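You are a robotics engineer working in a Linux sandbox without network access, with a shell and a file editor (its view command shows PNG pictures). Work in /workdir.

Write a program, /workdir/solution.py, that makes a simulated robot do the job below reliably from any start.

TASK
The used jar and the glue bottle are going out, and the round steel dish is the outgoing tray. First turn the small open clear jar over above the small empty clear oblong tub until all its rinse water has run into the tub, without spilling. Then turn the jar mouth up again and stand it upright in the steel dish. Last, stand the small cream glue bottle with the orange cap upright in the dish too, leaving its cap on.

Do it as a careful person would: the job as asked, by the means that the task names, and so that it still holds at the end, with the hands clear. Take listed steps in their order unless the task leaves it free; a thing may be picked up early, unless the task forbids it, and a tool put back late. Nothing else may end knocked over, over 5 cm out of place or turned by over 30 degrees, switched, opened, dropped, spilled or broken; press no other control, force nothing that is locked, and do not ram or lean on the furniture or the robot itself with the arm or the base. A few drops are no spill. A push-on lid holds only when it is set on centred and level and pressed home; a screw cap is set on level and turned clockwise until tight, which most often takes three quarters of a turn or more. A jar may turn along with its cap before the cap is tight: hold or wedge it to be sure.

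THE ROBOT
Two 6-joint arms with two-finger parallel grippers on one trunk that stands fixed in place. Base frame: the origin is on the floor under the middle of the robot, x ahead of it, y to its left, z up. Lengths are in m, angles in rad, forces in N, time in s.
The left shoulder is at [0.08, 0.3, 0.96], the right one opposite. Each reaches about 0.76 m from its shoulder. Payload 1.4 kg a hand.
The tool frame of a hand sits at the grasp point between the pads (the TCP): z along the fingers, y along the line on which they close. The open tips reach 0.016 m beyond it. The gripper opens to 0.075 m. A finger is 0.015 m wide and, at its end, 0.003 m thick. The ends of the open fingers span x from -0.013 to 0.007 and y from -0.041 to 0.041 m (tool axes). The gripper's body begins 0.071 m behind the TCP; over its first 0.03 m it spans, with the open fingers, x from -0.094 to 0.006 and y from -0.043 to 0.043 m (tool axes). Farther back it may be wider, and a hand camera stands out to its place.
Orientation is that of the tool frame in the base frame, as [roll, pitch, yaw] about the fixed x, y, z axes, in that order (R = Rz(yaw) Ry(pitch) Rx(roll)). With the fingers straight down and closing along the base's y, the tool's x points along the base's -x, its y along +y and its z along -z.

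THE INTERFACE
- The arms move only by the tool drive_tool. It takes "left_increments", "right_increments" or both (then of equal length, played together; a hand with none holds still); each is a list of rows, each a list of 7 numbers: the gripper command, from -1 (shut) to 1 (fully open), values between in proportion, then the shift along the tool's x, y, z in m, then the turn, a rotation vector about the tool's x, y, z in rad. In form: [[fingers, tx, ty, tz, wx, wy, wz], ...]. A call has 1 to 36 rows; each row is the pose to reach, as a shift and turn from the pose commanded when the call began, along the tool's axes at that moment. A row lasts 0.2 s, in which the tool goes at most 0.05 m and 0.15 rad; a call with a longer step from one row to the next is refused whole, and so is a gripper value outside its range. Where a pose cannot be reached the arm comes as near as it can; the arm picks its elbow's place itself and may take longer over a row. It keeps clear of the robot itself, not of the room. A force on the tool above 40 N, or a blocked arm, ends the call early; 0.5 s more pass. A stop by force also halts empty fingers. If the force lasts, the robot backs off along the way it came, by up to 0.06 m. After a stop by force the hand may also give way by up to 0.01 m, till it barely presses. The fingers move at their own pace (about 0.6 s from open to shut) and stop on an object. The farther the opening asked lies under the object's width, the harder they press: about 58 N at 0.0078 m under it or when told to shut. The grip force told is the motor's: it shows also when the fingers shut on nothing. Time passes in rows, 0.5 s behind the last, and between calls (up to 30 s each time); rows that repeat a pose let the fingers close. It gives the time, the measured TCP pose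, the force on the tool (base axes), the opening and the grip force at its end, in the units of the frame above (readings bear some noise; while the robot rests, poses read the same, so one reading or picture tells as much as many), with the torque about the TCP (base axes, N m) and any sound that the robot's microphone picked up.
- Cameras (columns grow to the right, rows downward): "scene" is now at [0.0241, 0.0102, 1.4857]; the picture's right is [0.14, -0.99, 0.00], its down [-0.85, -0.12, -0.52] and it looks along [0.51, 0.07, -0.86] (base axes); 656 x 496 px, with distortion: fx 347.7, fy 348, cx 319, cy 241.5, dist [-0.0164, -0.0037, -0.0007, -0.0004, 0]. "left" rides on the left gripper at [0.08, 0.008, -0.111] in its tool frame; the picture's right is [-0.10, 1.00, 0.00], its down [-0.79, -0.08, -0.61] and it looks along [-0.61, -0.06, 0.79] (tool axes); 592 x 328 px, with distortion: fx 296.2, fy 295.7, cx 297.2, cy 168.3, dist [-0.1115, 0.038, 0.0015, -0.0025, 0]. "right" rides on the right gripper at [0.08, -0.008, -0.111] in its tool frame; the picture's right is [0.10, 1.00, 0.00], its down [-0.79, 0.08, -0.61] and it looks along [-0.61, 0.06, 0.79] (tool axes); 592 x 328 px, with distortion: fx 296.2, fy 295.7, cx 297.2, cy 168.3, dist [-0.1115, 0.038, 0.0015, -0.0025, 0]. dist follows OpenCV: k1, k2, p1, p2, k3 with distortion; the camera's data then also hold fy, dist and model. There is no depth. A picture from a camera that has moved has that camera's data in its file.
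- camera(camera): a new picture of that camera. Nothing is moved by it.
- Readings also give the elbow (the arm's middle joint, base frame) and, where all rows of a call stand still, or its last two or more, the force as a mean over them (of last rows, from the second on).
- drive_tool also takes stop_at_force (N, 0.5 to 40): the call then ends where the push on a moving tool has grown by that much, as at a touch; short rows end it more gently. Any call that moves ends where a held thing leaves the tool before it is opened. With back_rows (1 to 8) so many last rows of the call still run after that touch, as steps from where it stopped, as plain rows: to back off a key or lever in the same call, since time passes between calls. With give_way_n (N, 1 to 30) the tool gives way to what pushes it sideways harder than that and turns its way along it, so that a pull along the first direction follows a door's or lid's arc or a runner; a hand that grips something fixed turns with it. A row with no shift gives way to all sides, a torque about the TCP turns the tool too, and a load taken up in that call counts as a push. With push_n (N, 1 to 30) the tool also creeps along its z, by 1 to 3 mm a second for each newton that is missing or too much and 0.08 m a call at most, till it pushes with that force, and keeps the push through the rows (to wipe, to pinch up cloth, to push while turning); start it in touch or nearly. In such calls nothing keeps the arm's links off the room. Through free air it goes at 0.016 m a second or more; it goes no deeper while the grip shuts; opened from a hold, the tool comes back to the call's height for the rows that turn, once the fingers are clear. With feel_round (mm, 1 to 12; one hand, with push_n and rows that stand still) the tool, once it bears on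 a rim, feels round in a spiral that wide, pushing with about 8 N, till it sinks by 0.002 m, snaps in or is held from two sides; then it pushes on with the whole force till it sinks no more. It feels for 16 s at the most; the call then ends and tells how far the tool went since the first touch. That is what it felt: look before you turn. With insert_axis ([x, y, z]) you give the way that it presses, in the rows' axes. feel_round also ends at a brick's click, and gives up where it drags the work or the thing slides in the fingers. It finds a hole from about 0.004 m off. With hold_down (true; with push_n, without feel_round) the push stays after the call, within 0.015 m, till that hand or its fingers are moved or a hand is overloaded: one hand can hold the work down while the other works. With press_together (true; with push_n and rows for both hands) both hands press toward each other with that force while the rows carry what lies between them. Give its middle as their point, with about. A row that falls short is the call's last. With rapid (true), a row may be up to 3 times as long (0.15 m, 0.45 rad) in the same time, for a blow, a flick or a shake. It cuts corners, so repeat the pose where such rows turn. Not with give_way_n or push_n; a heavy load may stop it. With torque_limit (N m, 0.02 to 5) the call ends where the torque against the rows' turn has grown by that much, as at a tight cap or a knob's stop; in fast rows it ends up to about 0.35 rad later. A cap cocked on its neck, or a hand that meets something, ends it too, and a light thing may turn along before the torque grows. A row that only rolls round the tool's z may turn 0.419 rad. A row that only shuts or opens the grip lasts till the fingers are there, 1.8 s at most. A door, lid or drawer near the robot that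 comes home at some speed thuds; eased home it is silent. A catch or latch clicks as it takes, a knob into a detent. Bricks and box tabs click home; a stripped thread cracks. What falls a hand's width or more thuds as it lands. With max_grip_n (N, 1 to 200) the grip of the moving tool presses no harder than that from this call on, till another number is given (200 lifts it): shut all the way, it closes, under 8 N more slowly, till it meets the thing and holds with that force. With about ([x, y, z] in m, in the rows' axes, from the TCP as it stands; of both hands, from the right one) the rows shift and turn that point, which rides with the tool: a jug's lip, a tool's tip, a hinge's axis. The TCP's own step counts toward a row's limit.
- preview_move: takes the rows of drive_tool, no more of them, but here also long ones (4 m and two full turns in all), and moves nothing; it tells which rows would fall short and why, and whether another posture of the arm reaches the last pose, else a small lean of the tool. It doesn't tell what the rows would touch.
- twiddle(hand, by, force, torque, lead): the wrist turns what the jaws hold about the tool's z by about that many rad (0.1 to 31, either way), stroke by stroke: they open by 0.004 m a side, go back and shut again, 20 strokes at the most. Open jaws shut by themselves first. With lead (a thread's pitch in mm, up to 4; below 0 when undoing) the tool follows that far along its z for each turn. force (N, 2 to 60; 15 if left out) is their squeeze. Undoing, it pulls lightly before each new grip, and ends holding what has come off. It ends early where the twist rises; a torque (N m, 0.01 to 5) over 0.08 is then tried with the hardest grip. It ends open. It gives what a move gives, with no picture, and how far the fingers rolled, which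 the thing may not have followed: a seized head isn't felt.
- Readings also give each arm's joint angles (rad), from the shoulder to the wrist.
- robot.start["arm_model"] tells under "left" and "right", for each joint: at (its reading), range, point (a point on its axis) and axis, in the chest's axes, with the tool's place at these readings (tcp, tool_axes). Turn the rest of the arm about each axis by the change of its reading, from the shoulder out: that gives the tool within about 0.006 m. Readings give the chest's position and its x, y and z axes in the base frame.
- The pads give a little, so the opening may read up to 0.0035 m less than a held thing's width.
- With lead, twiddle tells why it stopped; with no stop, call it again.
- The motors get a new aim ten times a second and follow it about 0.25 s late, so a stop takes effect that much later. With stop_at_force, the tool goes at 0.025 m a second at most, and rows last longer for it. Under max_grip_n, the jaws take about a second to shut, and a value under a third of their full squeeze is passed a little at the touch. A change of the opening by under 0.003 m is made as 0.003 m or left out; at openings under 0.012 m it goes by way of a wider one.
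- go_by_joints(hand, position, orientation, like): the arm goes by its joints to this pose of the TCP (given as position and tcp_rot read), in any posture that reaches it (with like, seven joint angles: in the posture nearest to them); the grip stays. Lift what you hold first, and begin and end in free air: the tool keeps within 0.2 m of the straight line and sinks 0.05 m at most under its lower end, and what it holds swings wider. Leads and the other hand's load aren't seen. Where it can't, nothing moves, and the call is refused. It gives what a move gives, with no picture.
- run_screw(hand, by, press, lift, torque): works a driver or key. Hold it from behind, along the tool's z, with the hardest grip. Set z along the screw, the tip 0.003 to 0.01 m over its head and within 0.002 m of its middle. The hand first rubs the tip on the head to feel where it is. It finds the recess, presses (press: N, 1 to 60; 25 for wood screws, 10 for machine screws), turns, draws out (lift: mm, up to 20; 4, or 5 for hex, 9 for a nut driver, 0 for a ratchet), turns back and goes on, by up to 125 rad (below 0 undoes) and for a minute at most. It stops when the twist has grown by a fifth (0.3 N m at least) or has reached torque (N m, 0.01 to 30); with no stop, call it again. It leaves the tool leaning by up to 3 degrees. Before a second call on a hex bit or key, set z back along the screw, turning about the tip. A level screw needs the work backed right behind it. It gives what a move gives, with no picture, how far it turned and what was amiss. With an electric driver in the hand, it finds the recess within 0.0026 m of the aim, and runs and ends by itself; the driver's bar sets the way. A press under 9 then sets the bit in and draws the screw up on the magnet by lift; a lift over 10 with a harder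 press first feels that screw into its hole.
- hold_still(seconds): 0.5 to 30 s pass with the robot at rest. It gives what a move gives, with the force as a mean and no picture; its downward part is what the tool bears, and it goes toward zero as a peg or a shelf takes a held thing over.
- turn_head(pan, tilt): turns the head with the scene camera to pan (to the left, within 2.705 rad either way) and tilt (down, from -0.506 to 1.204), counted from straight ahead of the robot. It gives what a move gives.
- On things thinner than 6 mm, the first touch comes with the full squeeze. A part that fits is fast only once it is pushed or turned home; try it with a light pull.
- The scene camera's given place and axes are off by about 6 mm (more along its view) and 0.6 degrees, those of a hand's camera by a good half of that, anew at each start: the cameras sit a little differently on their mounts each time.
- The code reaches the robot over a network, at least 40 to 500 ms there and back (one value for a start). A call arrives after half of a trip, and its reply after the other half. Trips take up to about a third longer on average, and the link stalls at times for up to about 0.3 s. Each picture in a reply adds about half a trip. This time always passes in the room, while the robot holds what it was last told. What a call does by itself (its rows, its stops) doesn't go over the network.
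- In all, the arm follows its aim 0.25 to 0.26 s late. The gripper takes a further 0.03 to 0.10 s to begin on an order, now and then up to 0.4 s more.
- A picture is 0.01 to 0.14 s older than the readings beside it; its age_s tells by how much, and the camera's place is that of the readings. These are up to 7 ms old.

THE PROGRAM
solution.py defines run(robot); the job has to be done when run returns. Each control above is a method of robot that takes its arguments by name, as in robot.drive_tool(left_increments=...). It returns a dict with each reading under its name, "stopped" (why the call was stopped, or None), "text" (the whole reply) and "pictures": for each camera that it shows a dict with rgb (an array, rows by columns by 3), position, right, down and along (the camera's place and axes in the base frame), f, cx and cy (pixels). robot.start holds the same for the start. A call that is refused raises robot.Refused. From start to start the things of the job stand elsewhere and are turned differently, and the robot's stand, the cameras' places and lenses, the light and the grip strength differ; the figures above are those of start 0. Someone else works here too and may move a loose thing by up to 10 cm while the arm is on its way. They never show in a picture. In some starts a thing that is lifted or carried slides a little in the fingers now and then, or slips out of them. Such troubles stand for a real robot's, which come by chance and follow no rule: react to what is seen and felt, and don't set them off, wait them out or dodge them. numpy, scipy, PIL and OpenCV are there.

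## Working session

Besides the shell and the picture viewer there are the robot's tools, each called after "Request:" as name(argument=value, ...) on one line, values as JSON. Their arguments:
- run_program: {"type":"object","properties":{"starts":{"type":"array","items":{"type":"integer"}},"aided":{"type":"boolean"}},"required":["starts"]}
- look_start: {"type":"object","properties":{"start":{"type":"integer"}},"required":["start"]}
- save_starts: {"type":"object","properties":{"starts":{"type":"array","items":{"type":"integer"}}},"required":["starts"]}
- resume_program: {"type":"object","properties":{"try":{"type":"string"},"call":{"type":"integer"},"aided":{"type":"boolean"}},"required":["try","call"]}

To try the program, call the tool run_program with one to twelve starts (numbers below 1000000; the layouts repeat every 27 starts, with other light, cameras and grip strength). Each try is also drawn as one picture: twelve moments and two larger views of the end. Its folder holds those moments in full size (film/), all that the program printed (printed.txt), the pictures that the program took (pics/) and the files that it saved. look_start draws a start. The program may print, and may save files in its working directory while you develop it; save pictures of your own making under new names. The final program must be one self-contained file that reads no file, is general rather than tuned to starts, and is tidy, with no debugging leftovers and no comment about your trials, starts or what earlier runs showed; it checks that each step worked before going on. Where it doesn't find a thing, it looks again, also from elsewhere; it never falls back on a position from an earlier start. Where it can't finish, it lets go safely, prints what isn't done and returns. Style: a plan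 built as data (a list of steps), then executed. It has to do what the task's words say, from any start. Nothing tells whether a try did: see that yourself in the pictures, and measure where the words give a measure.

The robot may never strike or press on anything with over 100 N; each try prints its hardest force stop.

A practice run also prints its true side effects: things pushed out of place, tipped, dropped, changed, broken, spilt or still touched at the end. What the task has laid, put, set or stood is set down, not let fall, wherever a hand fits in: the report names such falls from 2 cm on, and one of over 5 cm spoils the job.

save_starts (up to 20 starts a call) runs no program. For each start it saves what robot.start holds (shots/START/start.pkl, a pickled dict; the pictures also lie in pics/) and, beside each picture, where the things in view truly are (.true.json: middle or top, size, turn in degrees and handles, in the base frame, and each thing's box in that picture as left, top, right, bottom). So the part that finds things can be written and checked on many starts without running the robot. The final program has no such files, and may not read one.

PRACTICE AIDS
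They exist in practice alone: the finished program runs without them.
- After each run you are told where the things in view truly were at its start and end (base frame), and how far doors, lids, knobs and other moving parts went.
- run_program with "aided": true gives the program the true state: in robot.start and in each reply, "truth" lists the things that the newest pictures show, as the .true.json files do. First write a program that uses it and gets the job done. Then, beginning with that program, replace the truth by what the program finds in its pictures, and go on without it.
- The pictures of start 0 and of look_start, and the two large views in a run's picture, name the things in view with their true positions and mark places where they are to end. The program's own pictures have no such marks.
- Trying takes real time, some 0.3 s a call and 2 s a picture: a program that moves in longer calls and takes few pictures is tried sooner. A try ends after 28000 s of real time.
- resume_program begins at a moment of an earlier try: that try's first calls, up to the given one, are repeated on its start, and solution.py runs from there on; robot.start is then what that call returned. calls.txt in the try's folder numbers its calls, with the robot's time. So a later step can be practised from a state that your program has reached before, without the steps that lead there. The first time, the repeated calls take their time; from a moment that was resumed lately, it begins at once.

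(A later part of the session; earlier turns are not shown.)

```bash
cd /workdir && cat build.sh && wc -l src/*.py && cat src/a_head.py src/b_arm.py
```

```text
#!/bin/bash
cd /workdir/src; out=../solution.py; : > $out
for f in "$@"; do cat $f.py >> $out; done
python3 -m py_compile $out && wc -l $out
   66 src/a_head.py
  153 src/b_arm.py
  114 src/c_eyes.py
  213 src/c_see.py
  176 src/c_see_old.py
   53 src/c_shapes.py
   22 src/c_stub.py
   68 src/d_hand.py
  165 src/e_plan.py
  151 src/f_aid.py
  306 src/f_job.py
    8 src/x_carry.py
  100 src/z_rec.py
 1595 total
"""Empty the rinse jar into the tub, then stand the jar and the glue bottle in the steel dish.

The left arm does the work. The head camera finds the things on the table, the hand camera
measures them again from close by before every grasp, pour and set-down, and each move is
checked against a model of the arm and of what stands on the table.
"""
import copy
import itertools
import math
from dataclasses import dataclass

import cv2
import numpy as np
from scipy.spatial.transform import Rotation

rad = math.radians
UP = np.array([0.0, 0.0, 1.0])

# Sizes of the things, in m.
TABLE_Z = 0.74
JAR_RADIUS, JAR_HEIGHT, NECK_RADIUS = 0.032, 0.088, 0.0235
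RING_RADIUS, RING_HEIGHT = 0.027, 0.070          # the white collar under the jar's neck
BOTTLE_RADIUS, BOTTLE_HEIGHT, CAP_RADIUS = 0.017, 0.113, 0.015
DISH_RADIUS, DISH_HEIGHT, DISH_FLOOR_RADIUS, DISH_FLOOR_Z = 0.074, 0.042, 0.062, 0.754
TUB_HALF, TUB_CORNER, TUB_HEIGHT = (0.081, 0.045), 0.018, 0.061
MAX_OPENING = 0.075


class Trouble(Exception):
    """A step did not work."""


def unit(v):
    return v / np.linalg.norm(v, axis=-1, keepdims=True)


def heading(angle):
    """Level unit vector(s) with this azimuth."""
    return np.stack([np.cos(angle), np.sin(angle), np.zeros_like(angle, float)], -1)


def turn(axis, angle):
    """Rotation matrix (or a stack of them) about base axis 0, 1 or 2."""
    angle = np.asarray(angle, float)
    i, j = (axis + 1) % 3, (axis + 2) % 3
    R = np.zeros(angle.shape + (3, 3))
    R[..., axis, axis] = 1
    R[..., i, i] = R[..., j, j] = np.cos(angle)
    R[..., j, i], R[..., i, j] = np.sin(angle), -np.sin(angle)
    return R


def rotvec(R):
    return Rotation.from_matrix(R).as_rotvec()


def uprighting(axis):
    """The smallest rotation that stands this axis upright."""
    return Rotation.align_vectors([UP], [axis])[0].as_matrix()


def tool_rotation(azimuth, pitch, yaw=0.0, roll=0.0):
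    """Tool axes from a level hand, camera below: pitched down, swung right, then rolled."""
    return turn(2, azimuth) @ turn(1, pitch) @ turn(2, -yaw) @ turn(0, -roll) @ turn(1, math.pi / 2)


# ---------------------------------------------------------------------------- arm and room

class Arm:
    """Closed-form kinematics of the left arm. A posture is (azimuth, upper arm's elevation,
    forearm's elevation, wrist pitch, wrist yaw, roll); all methods take stacks."""

    def __init__(self, start):
        model = start["arm_model"]["left"]
        live = [i for i, (low, high) in enumerate(model["range"]) if low < high]
        at = np.array(model["at"])[live]
        points = np.array(model["point"])[live] + start["chest position"]
        tcp, axes = np.add(model["tcp"], start["chest position"]), np.array(model["tool_axes"]).T
        wrist = points[5] + axes[:, 2] * ((points[4] - points[5]) @ axes[:, 2])
        self.base, self.wrist_in_tool = points[0], axes.T @ (wrist - tcp)
        azimuth = math.atan2(*(points[3] - self.base)[1::-1])
        plane = [(heading(azimuth) @ (p - self.base), p[2]) for p in (*points[1:4], wrist)]
        links = np.diff(plane, axis=0)
        self.shoulder, self.lengths = plane[0], np.linalg.norm(links, axis=1)
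        rise = np.arctan2(links[:, 1], links[:, 0])
        now = self.joints(np.array([azimuth, rise[0], rise[1], -rise[2], math.pi / 2 - at[4], at[5]]))
        self.low, self.high = np.array(model["range"])[live].T - at + now
        self.low[2] = rad(12)   # keep the elbow off its straight position

    @staticmethod
    def joints(q):
        return np.stack([-q[..., 0], -q[..., 1], q[..., 1] - q[..., 2], q[..., 2] + q[..., 3],
                         -q[..., 4], q[..., 5]], -1)

    def slack(self, q):
        """Angle left to the nearest joint limit; below zero if the posture is out of reach."""
        joints = self.joints(q)
        return np.minimum(joints - self.low, self.high - joints).min(-1)

    def posture(self, p, R):
        wrist = p + R @ self.wrist_in_tool
        out = wrist - self.base
        azimuth = np.arctan2(out[..., 1], out[..., 0])
        z = (turn(2, -azimuth) @ R)[..., 2]
        pitch, yaw = np.arctan2(-z[..., 2], z[..., 0]), np.arcsin(np.clip(-z[..., 1], -1, 1))
        rest = np.swapaxes(tool_rotation(azimuth, pitch, yaw), -1, -2) @ R
        upper, fore, hand = self.lengths
        ahead = np.hypot(out[..., 0], out[..., 1]) - hand * np.cos(pitch) - self.shoulder[0]
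        above = wrist[..., 2] + hand * np.sin(pitch) - self.shoulder[1]
        bend = np.arccos(np.clip((ahead ** 2 + above ** 2 - upper ** 2 - fore ** 2) / (2 * upper * fore), -1, 1))
        rise = np.arctan2(above, ahead) + np.arctan2(fore * np.sin(bend), upper + fore * np.cos(bend))
        roll = -np.arctan2(rest[..., 1, 0], rest[..., 0, 0])
        return np.stack(np.broadcast_arrays(azimuth, rise, rise - bend, pitch, yaw, roll), -1)

    def chain(self, q):
        """Elbow, end of the forearm and wrist centre."""
        along = heading(q[..., 0])
        point = self.base * (1, 1, 0) + along * self.shoulder[0] + UP * self.shoulder[1]
        points = []
        for length, rise in zip(self.lengths, (q[..., 1:2], q[..., 2:3], -q[..., 3:4])):
            point = point + length * (along * np.cos(rise) + UP * np.sin(rise))
            points.append(point)
        return points

    def pose(self, q):
        R = tool_rotation(q[..., 0], q[..., 3], q[..., 4], q[..., 5])
        return self.chain(q)[2] - R @ self.wrist_in_tool, R

    def balls(self, q, in_tool):
        """Centres and radii of balls that cover the forearm, the wrist and those given in tool axes."""
        elbow, end, wrist = self.chain(q)
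        p, R = self.pose(q)
        back = (turn(2, q[..., 0]) @ turn(1, q[..., 3]))[..., 2]
        arm = [(elbow + end) / 2, (elbow + 3 * end) / 4, end, wrist + 0.03 * back, wrist + 0.065 * back]
        hand = p[..., None, :] + in_tool[:, :3] @ np.swapaxes(R, -1, -2)
        return np.concatenate([np.stack(arm, -2), hand], -2), np.r_[[0.042] * len(arm), in_tool[:, 3]]


def hand_balls(opening):
    """Rows (x, y, z, radius) in tool axes that cover the gripper, its camera and the fingers."""
    balls = [(-0.044, 0, z, 0.033) for z in (-0.115, -0.14, -0.166)]
    balls += [(x, y, -0.078, 0.014) for x in (-0.082, -0.044, -0.004) for y in (-0.031, 0, 0.031)]
    balls += [(0.08, 0.008, -0.111, 0.02), (0.05, 0.005, -0.113, 0.009), (0.02, 0.003, -0.115, 0.009)]
    finger = [(-0.009, 0.002, 0.012, 0.004), (0.004, 0.002, 0.012, 0.004),
              (-0.013, 0.005, -0.006, 0.005), (0.005, 0.005, -0.006, 0.005),
              (-0.024, 0.006, -0.024, 0.006), (0.005, 0.005, -0.024, 0.006), (0.003, 0.012, -0.026, 0.007),
              (-0.038, 0.006, -0.038, 0.006), (-0.036, 0.016, -0.044, 0.007), (0.003, 0.021, -0.044, 0.008),
              (0.005, 0.006, -0.044, 0.007), (-0.058, 0.008, -0.050, 0.007), (-0.073, 0.008, -0.056, 0.007)]
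    finger += [(x, y, -0.059, 0.008) for x in (-0.087, -0.055, -0.025, 0.004) for y in (0.008, 0.023)]
    balls += [(x, side * (opening / 2 + y), z, r) for x, y, z, r in finger for side in (-1, 1)]
    return np.array(balls)


@dataclass
class Block:
    """An upright prism with rounded corners; with a hole, a round wall."""
    centre: np.ndarray
    half: tuple
    top: float
    yaw: float = 0.0
    corner: float = 0.0
    bottom: float = 0.0
    hole: float = 0.0

    def distance(self, points):
        level = (points[..., :2] - self.centre[:2]) @ turn(2, self.yaw)[:2, :2]
        over = np.abs(level) - self.half + self.corner
        side = np.linalg.norm(np.maximum(over, 0), axis=-1) + np.minimum(over.max(-1), 0) - self.corner
        if self.hole:
            side = np.maximum(side, self.hole - np.linalg.norm(level, axis=-1))
        height = np.maximum(points[..., 2] - self.top, self.bottom - points[..., 2])
        return np.hypot(np.maximum(side, 0), np.maximum(height, 0)) + np.minimum(np.maximum(side, height), 0)


def drum(centre, radius, top, **more):
    return Block(centre, (radius, radius), top, corner=radius, **more)


# What is fixed at this bench, as x range, y range and top, from the table's near left corner.
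FIXTURES = {
    "table": ((0.0, 0.86), (-1.5, 0.0), TABLE_Z),
    "wall": ((-1.0, 2.0), (0.235, 1.0), 3.0),
    "nozzle pack": ((0.32, 0.41), (-0.122, -0.068), 0.76),
    "filament box": ((0.42, 0.70), (-0.13, -0.07), 0.96),
    "printer base": ((0.475, 0.80), (-0.375, -0.125), 0.80),
    "printer frame": ((0.55, 0.80), (-0.375, -0.11), 1.25),
    "tool box": ((0.02, 0.355), (-0.70, -0.382), 0.88),
    "mailer": ((0.07, 0.29), (-0.55, -0.415), 1.05),
}
CHEST = Block(np.zeros(2), (0.16, 0.46), 0.905, bottom=0.85)


def obstacles(places, without=()):
    """Blocks for the bench and for every thing whose place (x, y, foot height, yaw) is known."""
    corner = places["table"]
    blocks = [CHEST]
    for xs, ys, top in FIXTURES.values():
        middle = corner[:3] + turn(2, corner[3]) @ (np.mean(xs), np.mean(ys), 0)
        blocks.append(Block(middle, (np.ptp(xs) / 2, np.ptp(ys) / 2), top, corner[3]))
    for name, place in places.items():
        if name in without:
            continue
        if name == "jar":
            blocks += [drum(place, JAR_RADIUS, place[2] + 0.06), drum(place, RING_RADIUS, place[2] + JAR_HEIGHT)]
        elif name == "bottle":
            blocks.append(drum(place, BOTTLE_RADIUS, place[2] + BOTTLE_HEIGHT))
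        elif name == "dish":
            blocks.append(drum(place, DISH_RADIUS, TABLE_Z + DISH_HEIGHT, hole=DISH_RADIUS - 0.006))
        elif name == "tub":
            blocks.append(Block(place, TUB_HALF, TABLE_Z + TUB_HEIGHT, place[3], TUB_CORNER))
    return blocks


def clearance(arm, q, in_tool, blocks):
    """Smallest gap between the arm in posture(s) q and the blocks."""
    centres, radii = arm.balls(q, in_tool)
    return np.min([(block.distance(centres) - radii).min(-1) for block in blocks], axis=0)
```

```bash
cd /workdir && cat src/d_hand.py src/e_plan.py
```

```text
# ---------------------------------------------------------------------------- moving the hand

class Hand:
    """Drives the left hand in base axes and keeps track of the pose last commanded."""

    def __init__(self, robot):
        self.robot, self.arm = robot, Arm(robot.start)
        self.read(robot.start)
        self.aim, self.fingers = (self.p, self.R), 1.0

    def read(self, reply):
        self.p = np.array(reply["left_position"])
        self.R = Rotation.from_euler("xyz", reply["left_tcp_rot"]).as_matrix()
        self.width = reply["left_grip_width"]

    def balls(self, load):
        return np.vstack([hand_balls(self.width)] + ([load.balls()] if load else []))

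    def drive(self, poses, **options):
        """One row for each pose."""
        for first in range(0, len(poses), 36):
            batch, (p0, R0) = poses[first:first + 36], self.aim
            rows = [[self.fingers, *(R0.T @ (p - p0)).tolist(), *rotvec(R0.T @ R).tolist()] for p, R in batch]
            reply = self.robot.drive_tool(left_increments=rows, **options)
            self.read(reply)
            p, R = self.aim = batch[-1]
            astray = np.linalg.norm(p - self.p) > 0.05 or np.linalg.norm(rotvec(R.T @ self.R)) > rad(8)
            if reply["stopped"] or astray:
                self.aim = (self.p, self.R)
                raise Trouble(f"the arm did not arrive ({reply['stopped'] or 'it fell short'})")

    def follow(self, positions, rotations, speed=0.15, spin=0.6, dwell=0):
        """Go through closely spaced poses, easing in and out; speed in m/s, spin in rad/s."""
        positions = np.vstack([self.aim[0], positions])
        rotations = np.concatenate([[self.aim[1]], rotations])
        shifts, turns = np.diff(positions, axis=0), rotvec(np.swapaxes(rotations[:-1], 1, 2) @ rotations[1:])
        seconds = np.maximum(np.linalg.norm(shifts, axis=1) / speed, np.linalg.norm(turns, axis=1) / spin)
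        clock = np.r_[0, np.cumsum(seconds + 1e-6)]
        count = math.ceil(clock[-1] / 0.2) + 2
        ramp = np.minimum(np.minimum(np.arange(1, count + 1), np.arange(count, 0, -1)), 2.0)
        poses = []
        for at in np.interp(np.cumsum(ramp) / ramp.sum() * clock[-1], clock, np.arange(len(clock))):
            k = min(int(at), len(shifts) - 1)
            poses.append((positions[k] + (at - k) * shifts[k],
                          rotations[k] @ Rotation.from_rotvec((at - k) * turns[k]).as_matrix()))
        self.drive(poses + poses[-1:] * dwell)

    def shift(self, by, speed=0.06):
        """Move the commanded point. The arm's lag rides along, so the tool moves by as much."""
        self.follow([self.aim[0] + by], [self.aim[1]], speed)

    def lag(self):
        """How far the commanded point lies from the measured one."""
        return self.aim[0] - self.p

    def reach(self, p, R, speed=0.06):
        """Bring the measured pose to p and R, making up for the soft joints.
        Gives up where the tool rests on something."""
        for _ in range(4):
            self.follow([p + self.lag()], [R @ self.R.T @ self.aim[1]], speed, 0.3)
            if (np.abs(p - self.p) < (0.002, 0.002, 0.004)).all() or self.lag()[2] < -0.011:
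                return

    def grip(self, opening, force=200.0):
        self.fingers = float(np.clip(2 * opening / MAX_OPENING - 1, -1, 1))
        self.drive([self.aim] * 2, max_grip_n=force)


# ---------------------------------------------------------------------------- choosing poses

@dataclass
class Kind:
    """How a thing is handled. A pitch over 90 degrees puts the hand camera above the thing."""
    radius: float
    height: float
    grip_height: float
    pitches: tuple
    release: float      # opening of the fingers when it is let go
    off_centre: float   # how far from the middle of the dish it is to stand


KINDS = {
    "jar": Kind(JAR_RADIUS, JAR_HEIGHT, 0.034, (rad(120),), MAX_OPENING, 0.021),
    "bottle": Kind(BOTTLE_RADIUS, BOTTLE_HEIGHT, 0.062, tuple(np.radians([110, 100, 120, 90])), 0.054, 0.037),
}
AZIMUTHS = np.radians(np.arange(-180.0, 180.0, 5.0))
JOINT_SLACK = rad(5)
MARGIN = 0.03       # kept from everything while the arm goes by its readings alone
FULL_TILTS = np.radians([142, 138, 134])


@dataclass
class Load:
    """A thing in the fingers: the middle of its foot and its upward axis, in tool axes."""
    name: str
    foot: np.ndarray
    axis: np.ndarray
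    wet: bool = True

    def axes(self):
        """Axes of the thing: its y is nearest to the line on which the fingers close."""
        across = unit(np.cross((0, 1, 0), self.axis))
        return np.c_[across, np.cross(self.axis, across), self.axis]

    def balls(self):
        kind = KINDS[self.name]
        around = heading(np.linspace(0, 2 * math.pi, 8, endpoint=False)) @ self.axes().T
        balls = [(*(self.foot + h * self.axis), kind.radius)
                 for h in np.linspace(kind.radius, kind.height - kind.radius, 3)]
        for h, r in ((0.007, kind.radius - 0.006), (kind.height - 0.007, 0.6 * kind.radius)):
            balls += [(*point, 0.007) for point in self.foot + h * self.axis + r * around]
        return np.array(balls)


def best_stance(arm, p, pitch, opening, blocks, lift=0.10):
    """The tool axes with the given pitch that have the most room at point p and above it,
    and a merit: the gap in m, less a little for a joint near its limit."""
    R = tool_rotation(AZIMUTHS, pitch)
    low, high = arm.posture(p, R), arm.posture(p + lift * UP, R)
    slack = np.minimum(arm.slack(low), arm.slack(high))
    usable = np.flatnonzero(slack > JOINT_SLACK)
    if not len(usable):
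        return -1.0, None
    balls = hand_balls(opening)
    gap = np.minimum(clearance(arm, low[usable], balls, blocks), clearance(arm, high[usable], balls, blocks))
    merit = 0.02 * np.tanh(gap / 0.02) + 0.001 * np.tanh(gap / 0.05) - 0.006 * np.exp(-slack[usable] / rad(8))
    return merit.max(), R[usable[merit.argmax()]]


def dish_stance(arm, places, name, spot, pitch, grip_height):
    """The best stance for setting a thing down at a spot in the dish. The rim counts as a
    little lower than it is, since the fingers always pass close over it."""
    blocks = obstacles(places, without=(name, "dish"))
    blocks.append(drum(places["dish"], DISH_RADIUS, TABLE_Z + DISH_HEIGHT - 0.006, hole=DISH_RADIUS - 0.006))
    return best_stance(arm, np.r_[spot[:2], DISH_FLOOR_Z + grip_height], pitch, KINDS[name].release, blocks, 0.08)


def bottle_spot(places):
    """The middle of the room that the jar leaves on the dish's floor."""
    away = (places["dish"] - places["jar"])[:2]
    off = np.linalg.norm(away)
    along = np.clip((JAR_RADIUS - off + DISH_FLOOR_RADIUS) / 2, 0.03, DISH_FLOOR_RADIUS - BOTTLE_RADIUS - 0.002)
    return places["dish"][:2] + away / max(off, 1e-6) * along


def jar_side(arm, places, pitch, grip_height):
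    """The way from the middle of the dish to the jar's spot that suits both set-downs best."""
    def merit(angle):
        spot = places["dish"][:2] + KINDS["jar"].off_centre * heading(angle)[:2]
        after = {**places, "jar": np.r_[spot, DISH_FLOOR_Z, 0]}
        jar = dish_stance(arm, places, "jar", spot, pitch, grip_height)[0]
        bottle = max(dish_stance(arm, after, "bottle", bottle_spot(after), tilt, KINDS["bottle"].grip_height)[0]
                     - view_cost(tilt) for tilt in KINDS["bottle"].pitches)
        return min(jar, bottle) + 0.2 * (jar + bottle)
    return heading(max(AZIMUTHS[::3], key=merit))[:2]


def view_cost(pitch):
    """A small handicap for a pitch at which the hand camera sees the thing from the side."""
    return 0.005 * (1 - math.cos(rad(110) - pitch))


def route(arm, start, goal, balls, blocks):
    """Postures from pose start to pose goal: straight up, across by the joints, straight down,
    no higher than it takes to keep the margin."""
    (p0, R0), (p1, R1) = start, goal
    steps = np.linspace(0, 1, 25)[:, None]
    best = (-math.inf, None)
    for level in min(p0[2], p1[2]) + np.arange(0, 0.2, 0.015):
        rise = arm.posture(p0 + steps[::3] * UP * max(level - p0[2], 0), R0)
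        fall = arm.posture(p1 + steps[::-3] * UP * max(level - p1[2], 0), R1)
        across = rise[-1] + steps * (fall[0] - rise[-1])
        if arm.slack(fall).min() < 0 or arm.slack(rise).min() < min(0, arm.slack(rise[0])) - 1e-3:
            continue
        gap = clearance(arm, across, balls, blocks).min()
        if gap > best[0] + 0.002:
            best = (gap, np.vstack([rise, across, fall]))
        if gap > MARGIN:
            break
    if best[0] < 0.004:
        raise Trouble("no free way for the arm")
    return best[1]


def vantages(arm, p, R, balls, blocks):
    """The free tool points round and above p."""
    points = p + UP * 0.03 + lattice((0.09, 0.09, 0.03), (0.03,) * 3)
    q = arm.posture(points, R)
    return points[(arm.slack(q) > JOINT_SLACK) & (clearance(arm, q, balls, blocks) > MARGIN)]


def pour_rotations(arm, tub, swing=0.0, first_pitch=rad(50), last_pitch=0.0):
    """Tool axes for a pour: the wrist rolls the jar over sideways while it pitches up."""
    s = np.linspace(0, 1, 31)
    bearing = math.atan2(*(tub[:2] - arm.base[:2])[::-1])
    return tool_rotation(bearing + swing * (1 - s), first_pitch + (last_pitch - first_pitch) * s ** 1.3, 0.0,
                         rad(105) * np.maximum(1 - 1.2 * s, 0))


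def pour_points(arm, tub, load, R, balls, blocks):
    """The tool points that keep the jar's lip over the middle of the tub, as low as is safe,
    while the tool turns through R; and a cost, which is endless if the arm can't do that."""
    axis = R @ load.axis
    tilt = np.arccos(axis[:, 2])
    lip = R @ load.foot + JAR_HEIGHT * axis + NECK_RADIUS * unit(axis * axis[:, 2:] - UP)
    p = np.c_[tub[:2] - lip[:, :2] - 0.006 * axis[:, :2], -lip[:, 2]]
    heights = TABLE_Z + TUB_HEIGHT + np.arange(0.03, 0.19, 0.006)
    q = arm.posture(p[:, None] + heights[:, None] * UP, R[:, None])
    fits = (arm.slack(q) > JOINT_SLACK) & (clearance(arm, q, balls, blocks) > MARGIN)
    height = np.pad(heights[fits.argmax(1)], 3, "edge")
    height = np.convolve(np.lib.stride_tricks.sliding_window_view(height, 3).max(1), np.ones(5) / 5, "valid")
    p[:, 2] += height
    slack = min(arm.slack(arm.posture(p, R)).min(), arm.slack(arm.posture(p[0] + 0.05 * UP, R[0])))
    if not fits.any(1).all() or slack < rad(3) or tilt[0] > rad(68):
        return p, math.inf
    flowing = (tilt > rad(75)) & (tilt < rad(120))
    return p, height[flowing].mean() + 0.02 * tilt[0] + 0.03 * math.exp(-slack / rad(8))


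def pour_path(arm, tub, load, balls, blocks):
    """The best tool points and axes that turn the jar from a safe lean to upside down."""
    for full_tilt in FULL_TILTS:
        paths = []
        for swing, first_pitch in itertools.product(np.radians([0, -20, 20, -40]), np.radians([50, 40, 30, 20])):
            R = pour_rotations(arm, tub, swing, first_pitch, math.pi - full_tilt - math.asin(-load.axis[2]))
            p, cost = pour_points(arm, tub, load, R, balls, blocks)
            paths.append((cost + 0.01 * abs(swing), p, R))
        cost, p, R = min(paths, key=lambda path: path[0])
        if cost < math.inf:
            return p, R
    raise Trouble("the tub is out of reach for pouring")
```

```bash
cd /workdir && cat src/f_job.py src/z_rec.py
```

```text
# ---------------------------------------------------------------------------- the job

class Job:
    """The steps of the plan. Each can be begun again after trouble. The places are those that the
    head camera gives; what the hand camera measures holds only near the posture it was seen from."""

    def __init__(self, robot):
        self.robot, self.hand = robot, Hand(robot)
        self.arm, self.eyes = self.hand.arm, Eyes(robot, self.hand)
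        self.home = self.aside = (self.hand.p + 0.08 * UP, self.hand.R)    # aside: out of the head's view
        self.places = {}
        self.seats = {}     # of the things that stand in the dish, the place counted from the dish's
        self.load = None

    # -------- moving

    def balls(self):
        return self.hand.balls(self.load)

    def blocks(self):
        return obstacles(self.places, without=[self.load.name] if self.load else [])

    def axes(self):
        """The tool's true axes."""
        return self.eyes.twist @ self.hand.R

    def travel(self, p, R):
        self.hand.follow(*self.arm.pose(route(self.arm, self.hand.aim, (p, R), self.balls(), self.blocks())))
        self.eyes.twist = np.eye(3)

    def settle(self, p, R):
        """Bring the tool to p, and its true axes as near to R as the joints allow."""
        untwist = Rotation.from_rotvec(np.outer(np.linspace(1, 0, 5), rotvec(self.eyes.twist.T))).as_matrix()
        slack = self.arm.slack(self.arm.posture(p, untwist @ R))
        self.hand.reach(p, untwist[np.minimum(slack, rad(1.5)).argmax()] @ R)

    def rise(self):
        """Lift the hand and its load above everything that stands on the table."""
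        balls = self.balls()
        lowest = (self.hand.p[2] + balls[:, :3] @ self.hand.R[2] - balls[:, 3]).min()
        if lowest < CLEAR_Z:
            self.hand.shift(UP * (CLEAR_Z - lowest), 0.08)

    # -------- looking

    def loose(self):
        """The things that should stand on the table."""
        return [name for name in FROM_AFAR if name not in self.seats and not (self.load and self.load.name == name)]

    def survey(self, view=None):
        self.eyes.survey(view or self.eyes.from_head(self.load), self.places, self.loose())
        if "dish" in self.places:
            self.places.update({name: self.places["dish"] + seat for name, seat in self.seats.items()})

    def find(self, *names):
        """Make sure that the places of these things are known: look with the head at
        several angles, with the arm out of the way, and then with the hand camera."""
        def missing():
            return [name for name in ("table", *names) if name not in self.places]

        for pan, tilt in HEAD_ANGLES:
            if missing():
                self.robot.turn_head(pan=pan, tilt=tilt)
                self.survey()
            if missing() and "table" in self.places:
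                self.travel(*self.aside)
        for x, y in LOOKOUTS:
            if missing() and "table" in self.places:
                R = tool_rotation(0.0, rad(110))
                self.travel(self.places["table"][:3] + (x, y, 0.26), R)
                self.eyes.look(self.load)
                self.survey(self.eyes.from_hand(self.hand.p, self.hand.R))
        if missing():
            raise Trouble(f"the {missing()[0]} is not to be seen")

    def sight(self, name, p, R):
        """Go to a point near p from which the hand camera sees the thing well, and measure it."""
        place, points = self.places[name], vantages(self.arm, p, R, self.balls(), self.blocks())
        for _ in range(2):
            if not len(points):
                break
            merit = self.eyes.share_seen(name, place, points, R) - 3 * np.linalg.norm(points - p, axis=1)
            point = points[merit.argmax()]
            self.travel(point, R)
            self.watch()
            self.eyes.look(self.load)
            seen = self.eyes.measure(name, place, 0.05, rad(6), LEAN_TRUST[name])
            if seen is not None:
                return seen
            points = points[np.linalg.norm(points - point, axis=1) > 0.04]
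        del self.places[name]
        raise Trouble(f"the hand camera does not find the {name}")

    def watch(self):
        """See with the head that nothing has been moved since it last looked."""
        now = dict(self.places)
        self.eyes.survey(self.eyes.from_head(self.load), now, self.loose())
        for name in now.keys() & self.places.keys():
            if np.linalg.norm((now[name] - self.places[name])[:2]) > 0.015:
                raise Trouble(f"the {name} has been moved")

    def check(self, name, seen):
        """Measure a thing again from where the hand now is, unless it is out of sight."""
        self.eyes.look(self.load)
        if self.eyes.share_seen(name, seen, [self.hand.p], self.axes())[0] < 0.3:
            return seen
        seen = self.eyes.measure(name, seen, 0.012, rad(4))
        if seen is None:
            raise Trouble(f"the {name} is no longer where it was")
        return seen

    def come_down(self, name, seen, goal, heights):
        """Lower the hand by stations toward the pose that goal gives for a thing's measured place."""
        for height in heights:
            for _ in range(3):
                p, R = goal(seen)
                self.settle(p + height * UP, R)
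                seen = self.check(name, seen)
                if np.linalg.norm((goal(seen)[0] - self.hand.p)[:2]) < 0.003 + 0.06 * height:
                    break
            miss = goal(seen)[0] + height * UP - self.hand.p
            if np.linalg.norm(miss[:2]) > 0.006 + 0.06 * height or abs(miss[2]) > 0.012:
                raise Trouble(f"the hand does not settle over the {name}")
        return seen

    # -------- handling

    def grasp_axes(self, name):
        """The tool axes for a grasp; for the bottle, with a pitch that suits the dish as well."""
        kind, blocks = KINDS[name], obstacles(self.places, without=[name])
        options = []
        for pitch in kind.pitches:
            merit, R = best_stance(self.arm, self.places[name][:3] + UP * kind.grip_height, pitch, MAX_OPENING, blocks)
            if self.seats:
                spot = bottle_spot(self.places)
                merit = min(merit, dish_stance(self.arm, self.places, name, spot, pitch, kind.grip_height)[0])
            options.append((merit - view_cost(pitch), pitch, R))
        merit, pitch, R = max(options, key=lambda option: option[0])
        if merit < -0.004:
            raise Trouble(f"there is no room to grasp the {name}")
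        return pitch, R

    def holds(self, name):
        return abs(self.hand.width - 2 * KINDS[name].radius) < 0.006

    def take(self, name):
        if self.load:
            return
        self.find(name, "dish")
        kind = KINDS[name]
        self.pitch, R = self.grasp_axes(name)
        grip = UP * kind.grip_height + 0.003 * unit(R[:, 0] * (1, 1, 0))    # the pads lie behind the tool point
        self.hand.grip(MAX_OPENING)
        seen = self.sight(name, self.places[name][:3] + grip + 0.10 * UP, R)
        seen = self.come_down(name, seen, lambda place: (place[:3] + grip, R), (0.10, 0.045, 0))
        foot, axis = (np.array([seen[:3] - self.hand.p, UP]) @ self.axes()) * (1, 0, 1)
        self.hand.grip(0, GRIP_FORCE)
        if not self.holds(name):
            self.hand.grip(MAX_OPENING)
            raise Trouble(f"the fingers missed the {name}")
        self.load, self.origin = Load(name, foot, unit(axis)), (self.hand.p, self.hand.R)
        self.rise()
        self.aside = self.hand.aim
        self.eyes.look(self.load)
        if not self.holds(name):
            raise Trouble(f"the {name} slid in the fingers")

    def pour(self):
        self.take("jar")
        self.find("tub")
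        tub = self.places["tub"]
        seen = self.sight("tub", tub[:3] + 0.17 * UP, pour_rotations(self.arm, tub)[0])
        for _ in range(3):
            planned = self.load.foot
            points, rotations = pour_path(self.arm, tub, self.load, self.balls(), self.blocks())
            points += SAG * UP - tub[:3]
            self.travel(seen[:3] + points[0], rotations[0])
            self.watch()
            self.eyes.look(self.load)
            again = self.eyes.measure("tub", seen, 0.021, rad(6))
            seen = seen if again is None else again
            if np.linalg.norm(self.load.foot - planned) < 0.005:
                break
        self.hand.follow(seen[:3] + points, rotations, spin=0.35, dwell=15)
        tilt = math.acos((self.hand.R @ self.load.axis)[2])
        self.hand.follow(seen[:3] + points[::-1], rotations[::-1])
        self.travel(*self.aside)
        self.eyes.look(self.load)
        if tilt < FULL_TILTS[-1] - rad(5) or self.load.wet:
            raise Trouble("there is still water in the jar")

    def set_down(self, z):
        """Lower the load in small steps till it bears, which should be with the tool at height z; let go."""
        free = min(self.hand.lag()[2], -0.002)
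        for _ in range(16):
            before = self.hand.p[2]
            self.hand.shift(-0.0035 * UP, 0.03)
            pressed = free - self.hand.lag()[2]
            if before - self.hand.p[2] < 0.0012 and pressed > (0.003 if self.hand.p[2] < z + 0.007 else 0.008):
                break
        if abs(self.hand.p[2] - z) > 0.02:
            raise Trouble(f"the {self.load.name} does not come to stand")
        self.hand.shift(max(pressed, 0.003) * UP, 0.03)
        self.hand.grip(KINDS[self.load.name].release)
        self.load, self.aside = None, self.home
        self.hand.shift(0.11 * UP, 0.08)

    def stand(self, name):
        if name not in self.seats:
            self.take(name)
            self.find("dish")
            load, places = self.load, self.places
            grip_height = -load.foot @ load.axis
            if name == "jar":
                seat = KINDS[name].off_centre * jar_side(self.arm, places, self.pitch, grip_height)
            else:
                seat = bottle_spot(places) - places["dish"][:2]
            stance = dish_stance(self.arm, places, name, places["dish"][:2] + seat, self.pitch, grip_height)[1]
            if stance is None:
                raise Trouble("the dish is out of reach")
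            seat = np.r_[seat, DISH_FLOOR_Z - TABLE_Z, 0]

            def goal(dish):
                return (dish + seat)[:3] - self.axes() @ load.foot, uprighting(stance @ load.axis) @ stance

            R = goal(places["dish"])[1]
            seen = self.sight("dish", (places["dish"] + seat)[:3] - R @ load.foot + 0.10 * UP, R)
            seen = self.come_down("dish", seen, goal, (0.10, 0.05, 0.015))
            self.set_down(goal(seen)[0][2])
            self.seats[name] = seat
            self.places[name] = self.places["dish"] + seat
        self.confirm(name)

    def confirm(self, name):
        """See that a thing stands upright in the dish, and note where."""
        dish = self.sight("dish", self.hand.aim[0], self.hand.aim[1])
        seen = self.eyes.measure(name, dish + self.seats[name], 0.015, rad(4))
        if seen is None:
            raise Trouble(f"the {name} is not seen to stand in the dish")
        self.seats[name] = np.r_[(seen - dish)[:2], self.seats[name][2:]]
        self.places[name] = self.places["dish"] + self.seats[name]

    def withdraw(self):
        self.travel(*self.home)

    # -------- after trouble

    def recover(self):
        """Open fingers that have lost their load, get out of the way and look at the table again."""
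        self.hand.read(self.robot.hold_still(seconds=0.5))
        if self.load and self.hand.width < KINDS[self.load.name].radius:
            self.load, self.aside = None, self.home
            self.hand.grip(MAX_OPENING)
        self.rise()
        self.travel(*self.aside)
        self.survey()

    def give_up(self):
        """Stand what is held where it was taken from, and draw the arm back."""
        if self.load:
            p, R = self.origin
            self.travel(p + 0.13 * UP, R)
            self.hand.reach(p + 0.03 * UP, R)
            self.set_down(p[2])
        self.withdraw()


HEAD_ANGLES = [(0.2, 1.0), (0.35, 0.9), (0.05, 1.1), (0.2, 1.0)]
LOOKOUTS = [(0.08, -0.1), (0.08, -0.26), (0.22, -0.18)]      # from the table's corner
CLEAR_Z = TABLE_Z + 0.13
SAG = 0.024         # of the stretched arm under its command
GRIP_FORCE = 45.0
ATTEMPTS = 4

PLAN = [
    ("find the things", Job.find, "jar", "tub", "dish", "bottle"),
    ("take the jar", Job.take, "jar"),
    ("empty the jar into the tub", Job.pour),
    ("stand the jar in the dish", Job.stand, "jar"),
    ("take the glue bottle", Job.take, "bottle"),
    ("stand the glue bottle in the dish", Job.stand, "bottle"),
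    ("draw the hand back", Job.withdraw),
]


def succeeds(robot, what, action, *arguments):
    try:
        action(*arguments)
    except (Trouble, robot.Refused) as trouble:
        print(f"Trouble while trying to {what}: {trouble}")
        return False
    return True


def run(robot):
    job = Job(robot)
    for index, (what, step, *arguments) in enumerate(PLAN):
        for _ in range(ATTEMPTS):
            if succeeds(robot, what, step, job, *arguments):
                break
            succeeds(robot, "recover", job.recover)
        else:
            succeeds(robot, "let go safely", job.give_up)
            print("Not done:", "; ".join(step[0] for step in PLAN[index:]))
            return
    print("Done: the jar is emptied and stands in the dish with the glue bottle.")


import pickle as _pk, builtins as _bi, time as _tm
def print(*a, **k):
    with open('notes.txt', 'a') as f: _bi.print(*a, file=f)
_NAMES = {'silica gel jar': 'jar', 'small glue bottle': 'bottle', 'dry box': 'tub', 'nut dish': 'dish'}
class Rec:
    """practice recorder"""
    def __init__(self, robot):
        self.r, self.start, self.Refused, self.n, self.last, self.seen, self.calls = robot, robot.start, robot.Refused, 0, robot.start, {}, 0
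        self.log, self.stack, self.job, self.pend = [], [], None, None
        self.note(robot.start)
    def note(self, rep):
        for t in rep.get('truth', []):
            if t['name'] in _NAMES:
                n = _NAMES[t['name']]
                c = np.array(t.get('centre', t.get('top'))); o = self.seen.get(n)
                held = self.job and self.job.load and self.job.load.name == n
                if o is not None and np.linalg.norm(c - o) > 0.0025 and not held: print('   * moved', n, o, '->', c, 'tilt', t.get('tilt'), 'call', self.calls)
                self.seen[n] = c
    def __getattr__(self, name):
        f = getattr(self.r, name)
        def call(**k):
            rep = f(**k); self.calls += 1
            self.note(rep)
            if 'left_position' in rep:
                self.last = rep
                self.log.append((self.calls, name, k, {a: b for a, b in rep.items() if a != 'pictures'}))
                if rep.get('stopped'): print('   * stopped', self.calls, rep['stopped'])
                for line in rep['text'].split('\n'):
                    if 'sound' in line or 'heard' in line: print('   * ', self.calls, line[:200])
            if name == 'camera':
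                self.n += 1; j = self.job
                state = dict(places=dict(j.places), seats=dict(j.seats), load=j.load and (j.load.name, j.load.foot, j.load.axis), aim=j.hand.aim, twist=j.eyes.twist)
                _pk.dump({'pictures': rep['pictures'], 'truth': rep.get('truth'), 'tag': '/'.join(self.stack), 'call': self.calls, 'state': state,
                          'read': {a: b for a, b in self.last.items() if a not in ('pictures', 'truth', 'arm_model')}}, open(f"p{self.n:03d}_{k['camera']}.pkl", 'wb'))
            return rep
        return call
_REC = None
def _mm(v): return np.round(np.asarray(v) * 1000).astype(int)
def _wrap(cls, name, after=None, tag=True):
    f = getattr(cls, name)
    def g(self, *a, **k):
        if tag: _REC.stack.append(name + (':' + a[0] if a and isinstance(a[0], str) else ''))
        try: out = f(self, *a, **k)
        finally:
            if tag: _REC.stack.pop()
        if after: after(self, out, *a, **k)
        return out
    setattr(cls, name, g)
_scores = []
_locate = Shape.locate
def _loc(self, *a, **k):
    least, self.least = self.least, -9
    try: s = _locate(self, *a, **k)
    finally: self.least = least
    _scores.append(s.score)
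    return s if s.score >= least else None
Shape.locate = _loc
def _measured(self, out, name, place, reach, lean, trust=0):
    tr = _REC.seen.get(name)
    print(f"  {_REC.calls:3d} p{_REC.n:03d} {'/'.join(_REC.stack):44s} {name} sc {_scores[-1]:.2f}", 'NONE' if out is None else
          f"d {_mm((out - place)[:3])} rel {_mm(out[:3] - self.hand.p)} tw {np.degrees(rotvec(self.twist))[:2].round(1)}" + (f" true-app {_mm(tr[:2] - out[:2])}" if tr is not None else ''), 'lag', _mm(self.hand.lag()))
def _loaded(self, out, load):
    print(f"  {_REC.calls:3d} p{_REC.n:03d}    load sc {_scores[-1]:.2f} grip {_mm(-load.foot @ load.axes())} pitch {180 - math.degrees(math.asin(-load.axis[2])):.0f} side {math.degrees(load.axis[1]):.0f} wet {load.wet} {getattr(self, '_w', 0):.2f} w {self.hand.width}")
_match = Shape.match
def _m(self, view, poses, pixels):
    out = _match(self, view, poses, pixels)
    if self is WATER: _REC.job.eyes._w = out[0][0]
    return out
Shape.match = _m
_survey = Eyes.survey
def _sv(self, view, places, names):
    _scores.clear(); _survey(self, view, places, names)
    print(f"  {_REC.calls:3d} p{_REC.n:03d} survey", np.round(_scores, 2), {n: (_mm(places[n][:2] - _REC.seen[n][:2]).tolist() if n in _REC.seen else _mm(places[n][:2]).tolist()) if n in places else None for n in names})
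Eyes.survey = _sv
_wrap(Eyes, 'measure', _measured, False); _wrap(Eyes, 'check_load', _loaded, False)
for _n in ('take', 'pour', 'stand', 'confirm', 'sight', 'watch', 'come_down', 'recover', 'find', 'give_up'): _wrap(Job, _n)
_wrap(Job, 'grasp_axes', lambda s, o, n: print('  grasp', n, round(math.degrees(o[0])), 'az', round(math.degrees(math.atan2(-o[1][0, 1], o[1][1, 1])))))
_grip = Hand.grip
def _g(self, opening, *a):
    if _REC.stack and _REC.stack[-1] == 'set_down': print('  release at', _mm(self.p[2] - _REC.z), 'lag', _mm(self.lag()))
    _grip(self, opening, *a)
Hand.grip = _g
_sd = Job.set_down
def _s(self, z): _REC.z = z; _sd(self, z)
Job.set_down = _s; _wrap(Job, 'set_down')
_init = Job.__init__
def _i(self, robot): _init(self, robot); _REC.job = self
Job.__init__ = _i
PLAN = [(w, getattr(Job, f.__name__), *a) for w, f, *a in PLAN]
_run = run
def run(robot):
    global _REC
    np.set_printoptions(precision=4, suppress=True, linewidth=200)
    _REC = Rec(robot); t0 = _tm.process_time()
    try: _run(_REC)
    finally:
        print('cpu', round(_tm.process_time() - t0), 'calls', _REC.calls, 'seats', {k: _mm(v[:2]).tolist() for k, v in _REC.job.seats.items()}, 'true', {k: _mm(_REC.seen[k][:2] - _REC.seen['dish'][:2]).tolist() for k in ('jar', 'bottle') if k in _REC.seen and 'dish' in _REC.seen})
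        _pk.dump((_REC.log, {a: b for a, b in robot.start.items() if a != 'pictures'}), open('log.pkl', 'wb'))
```

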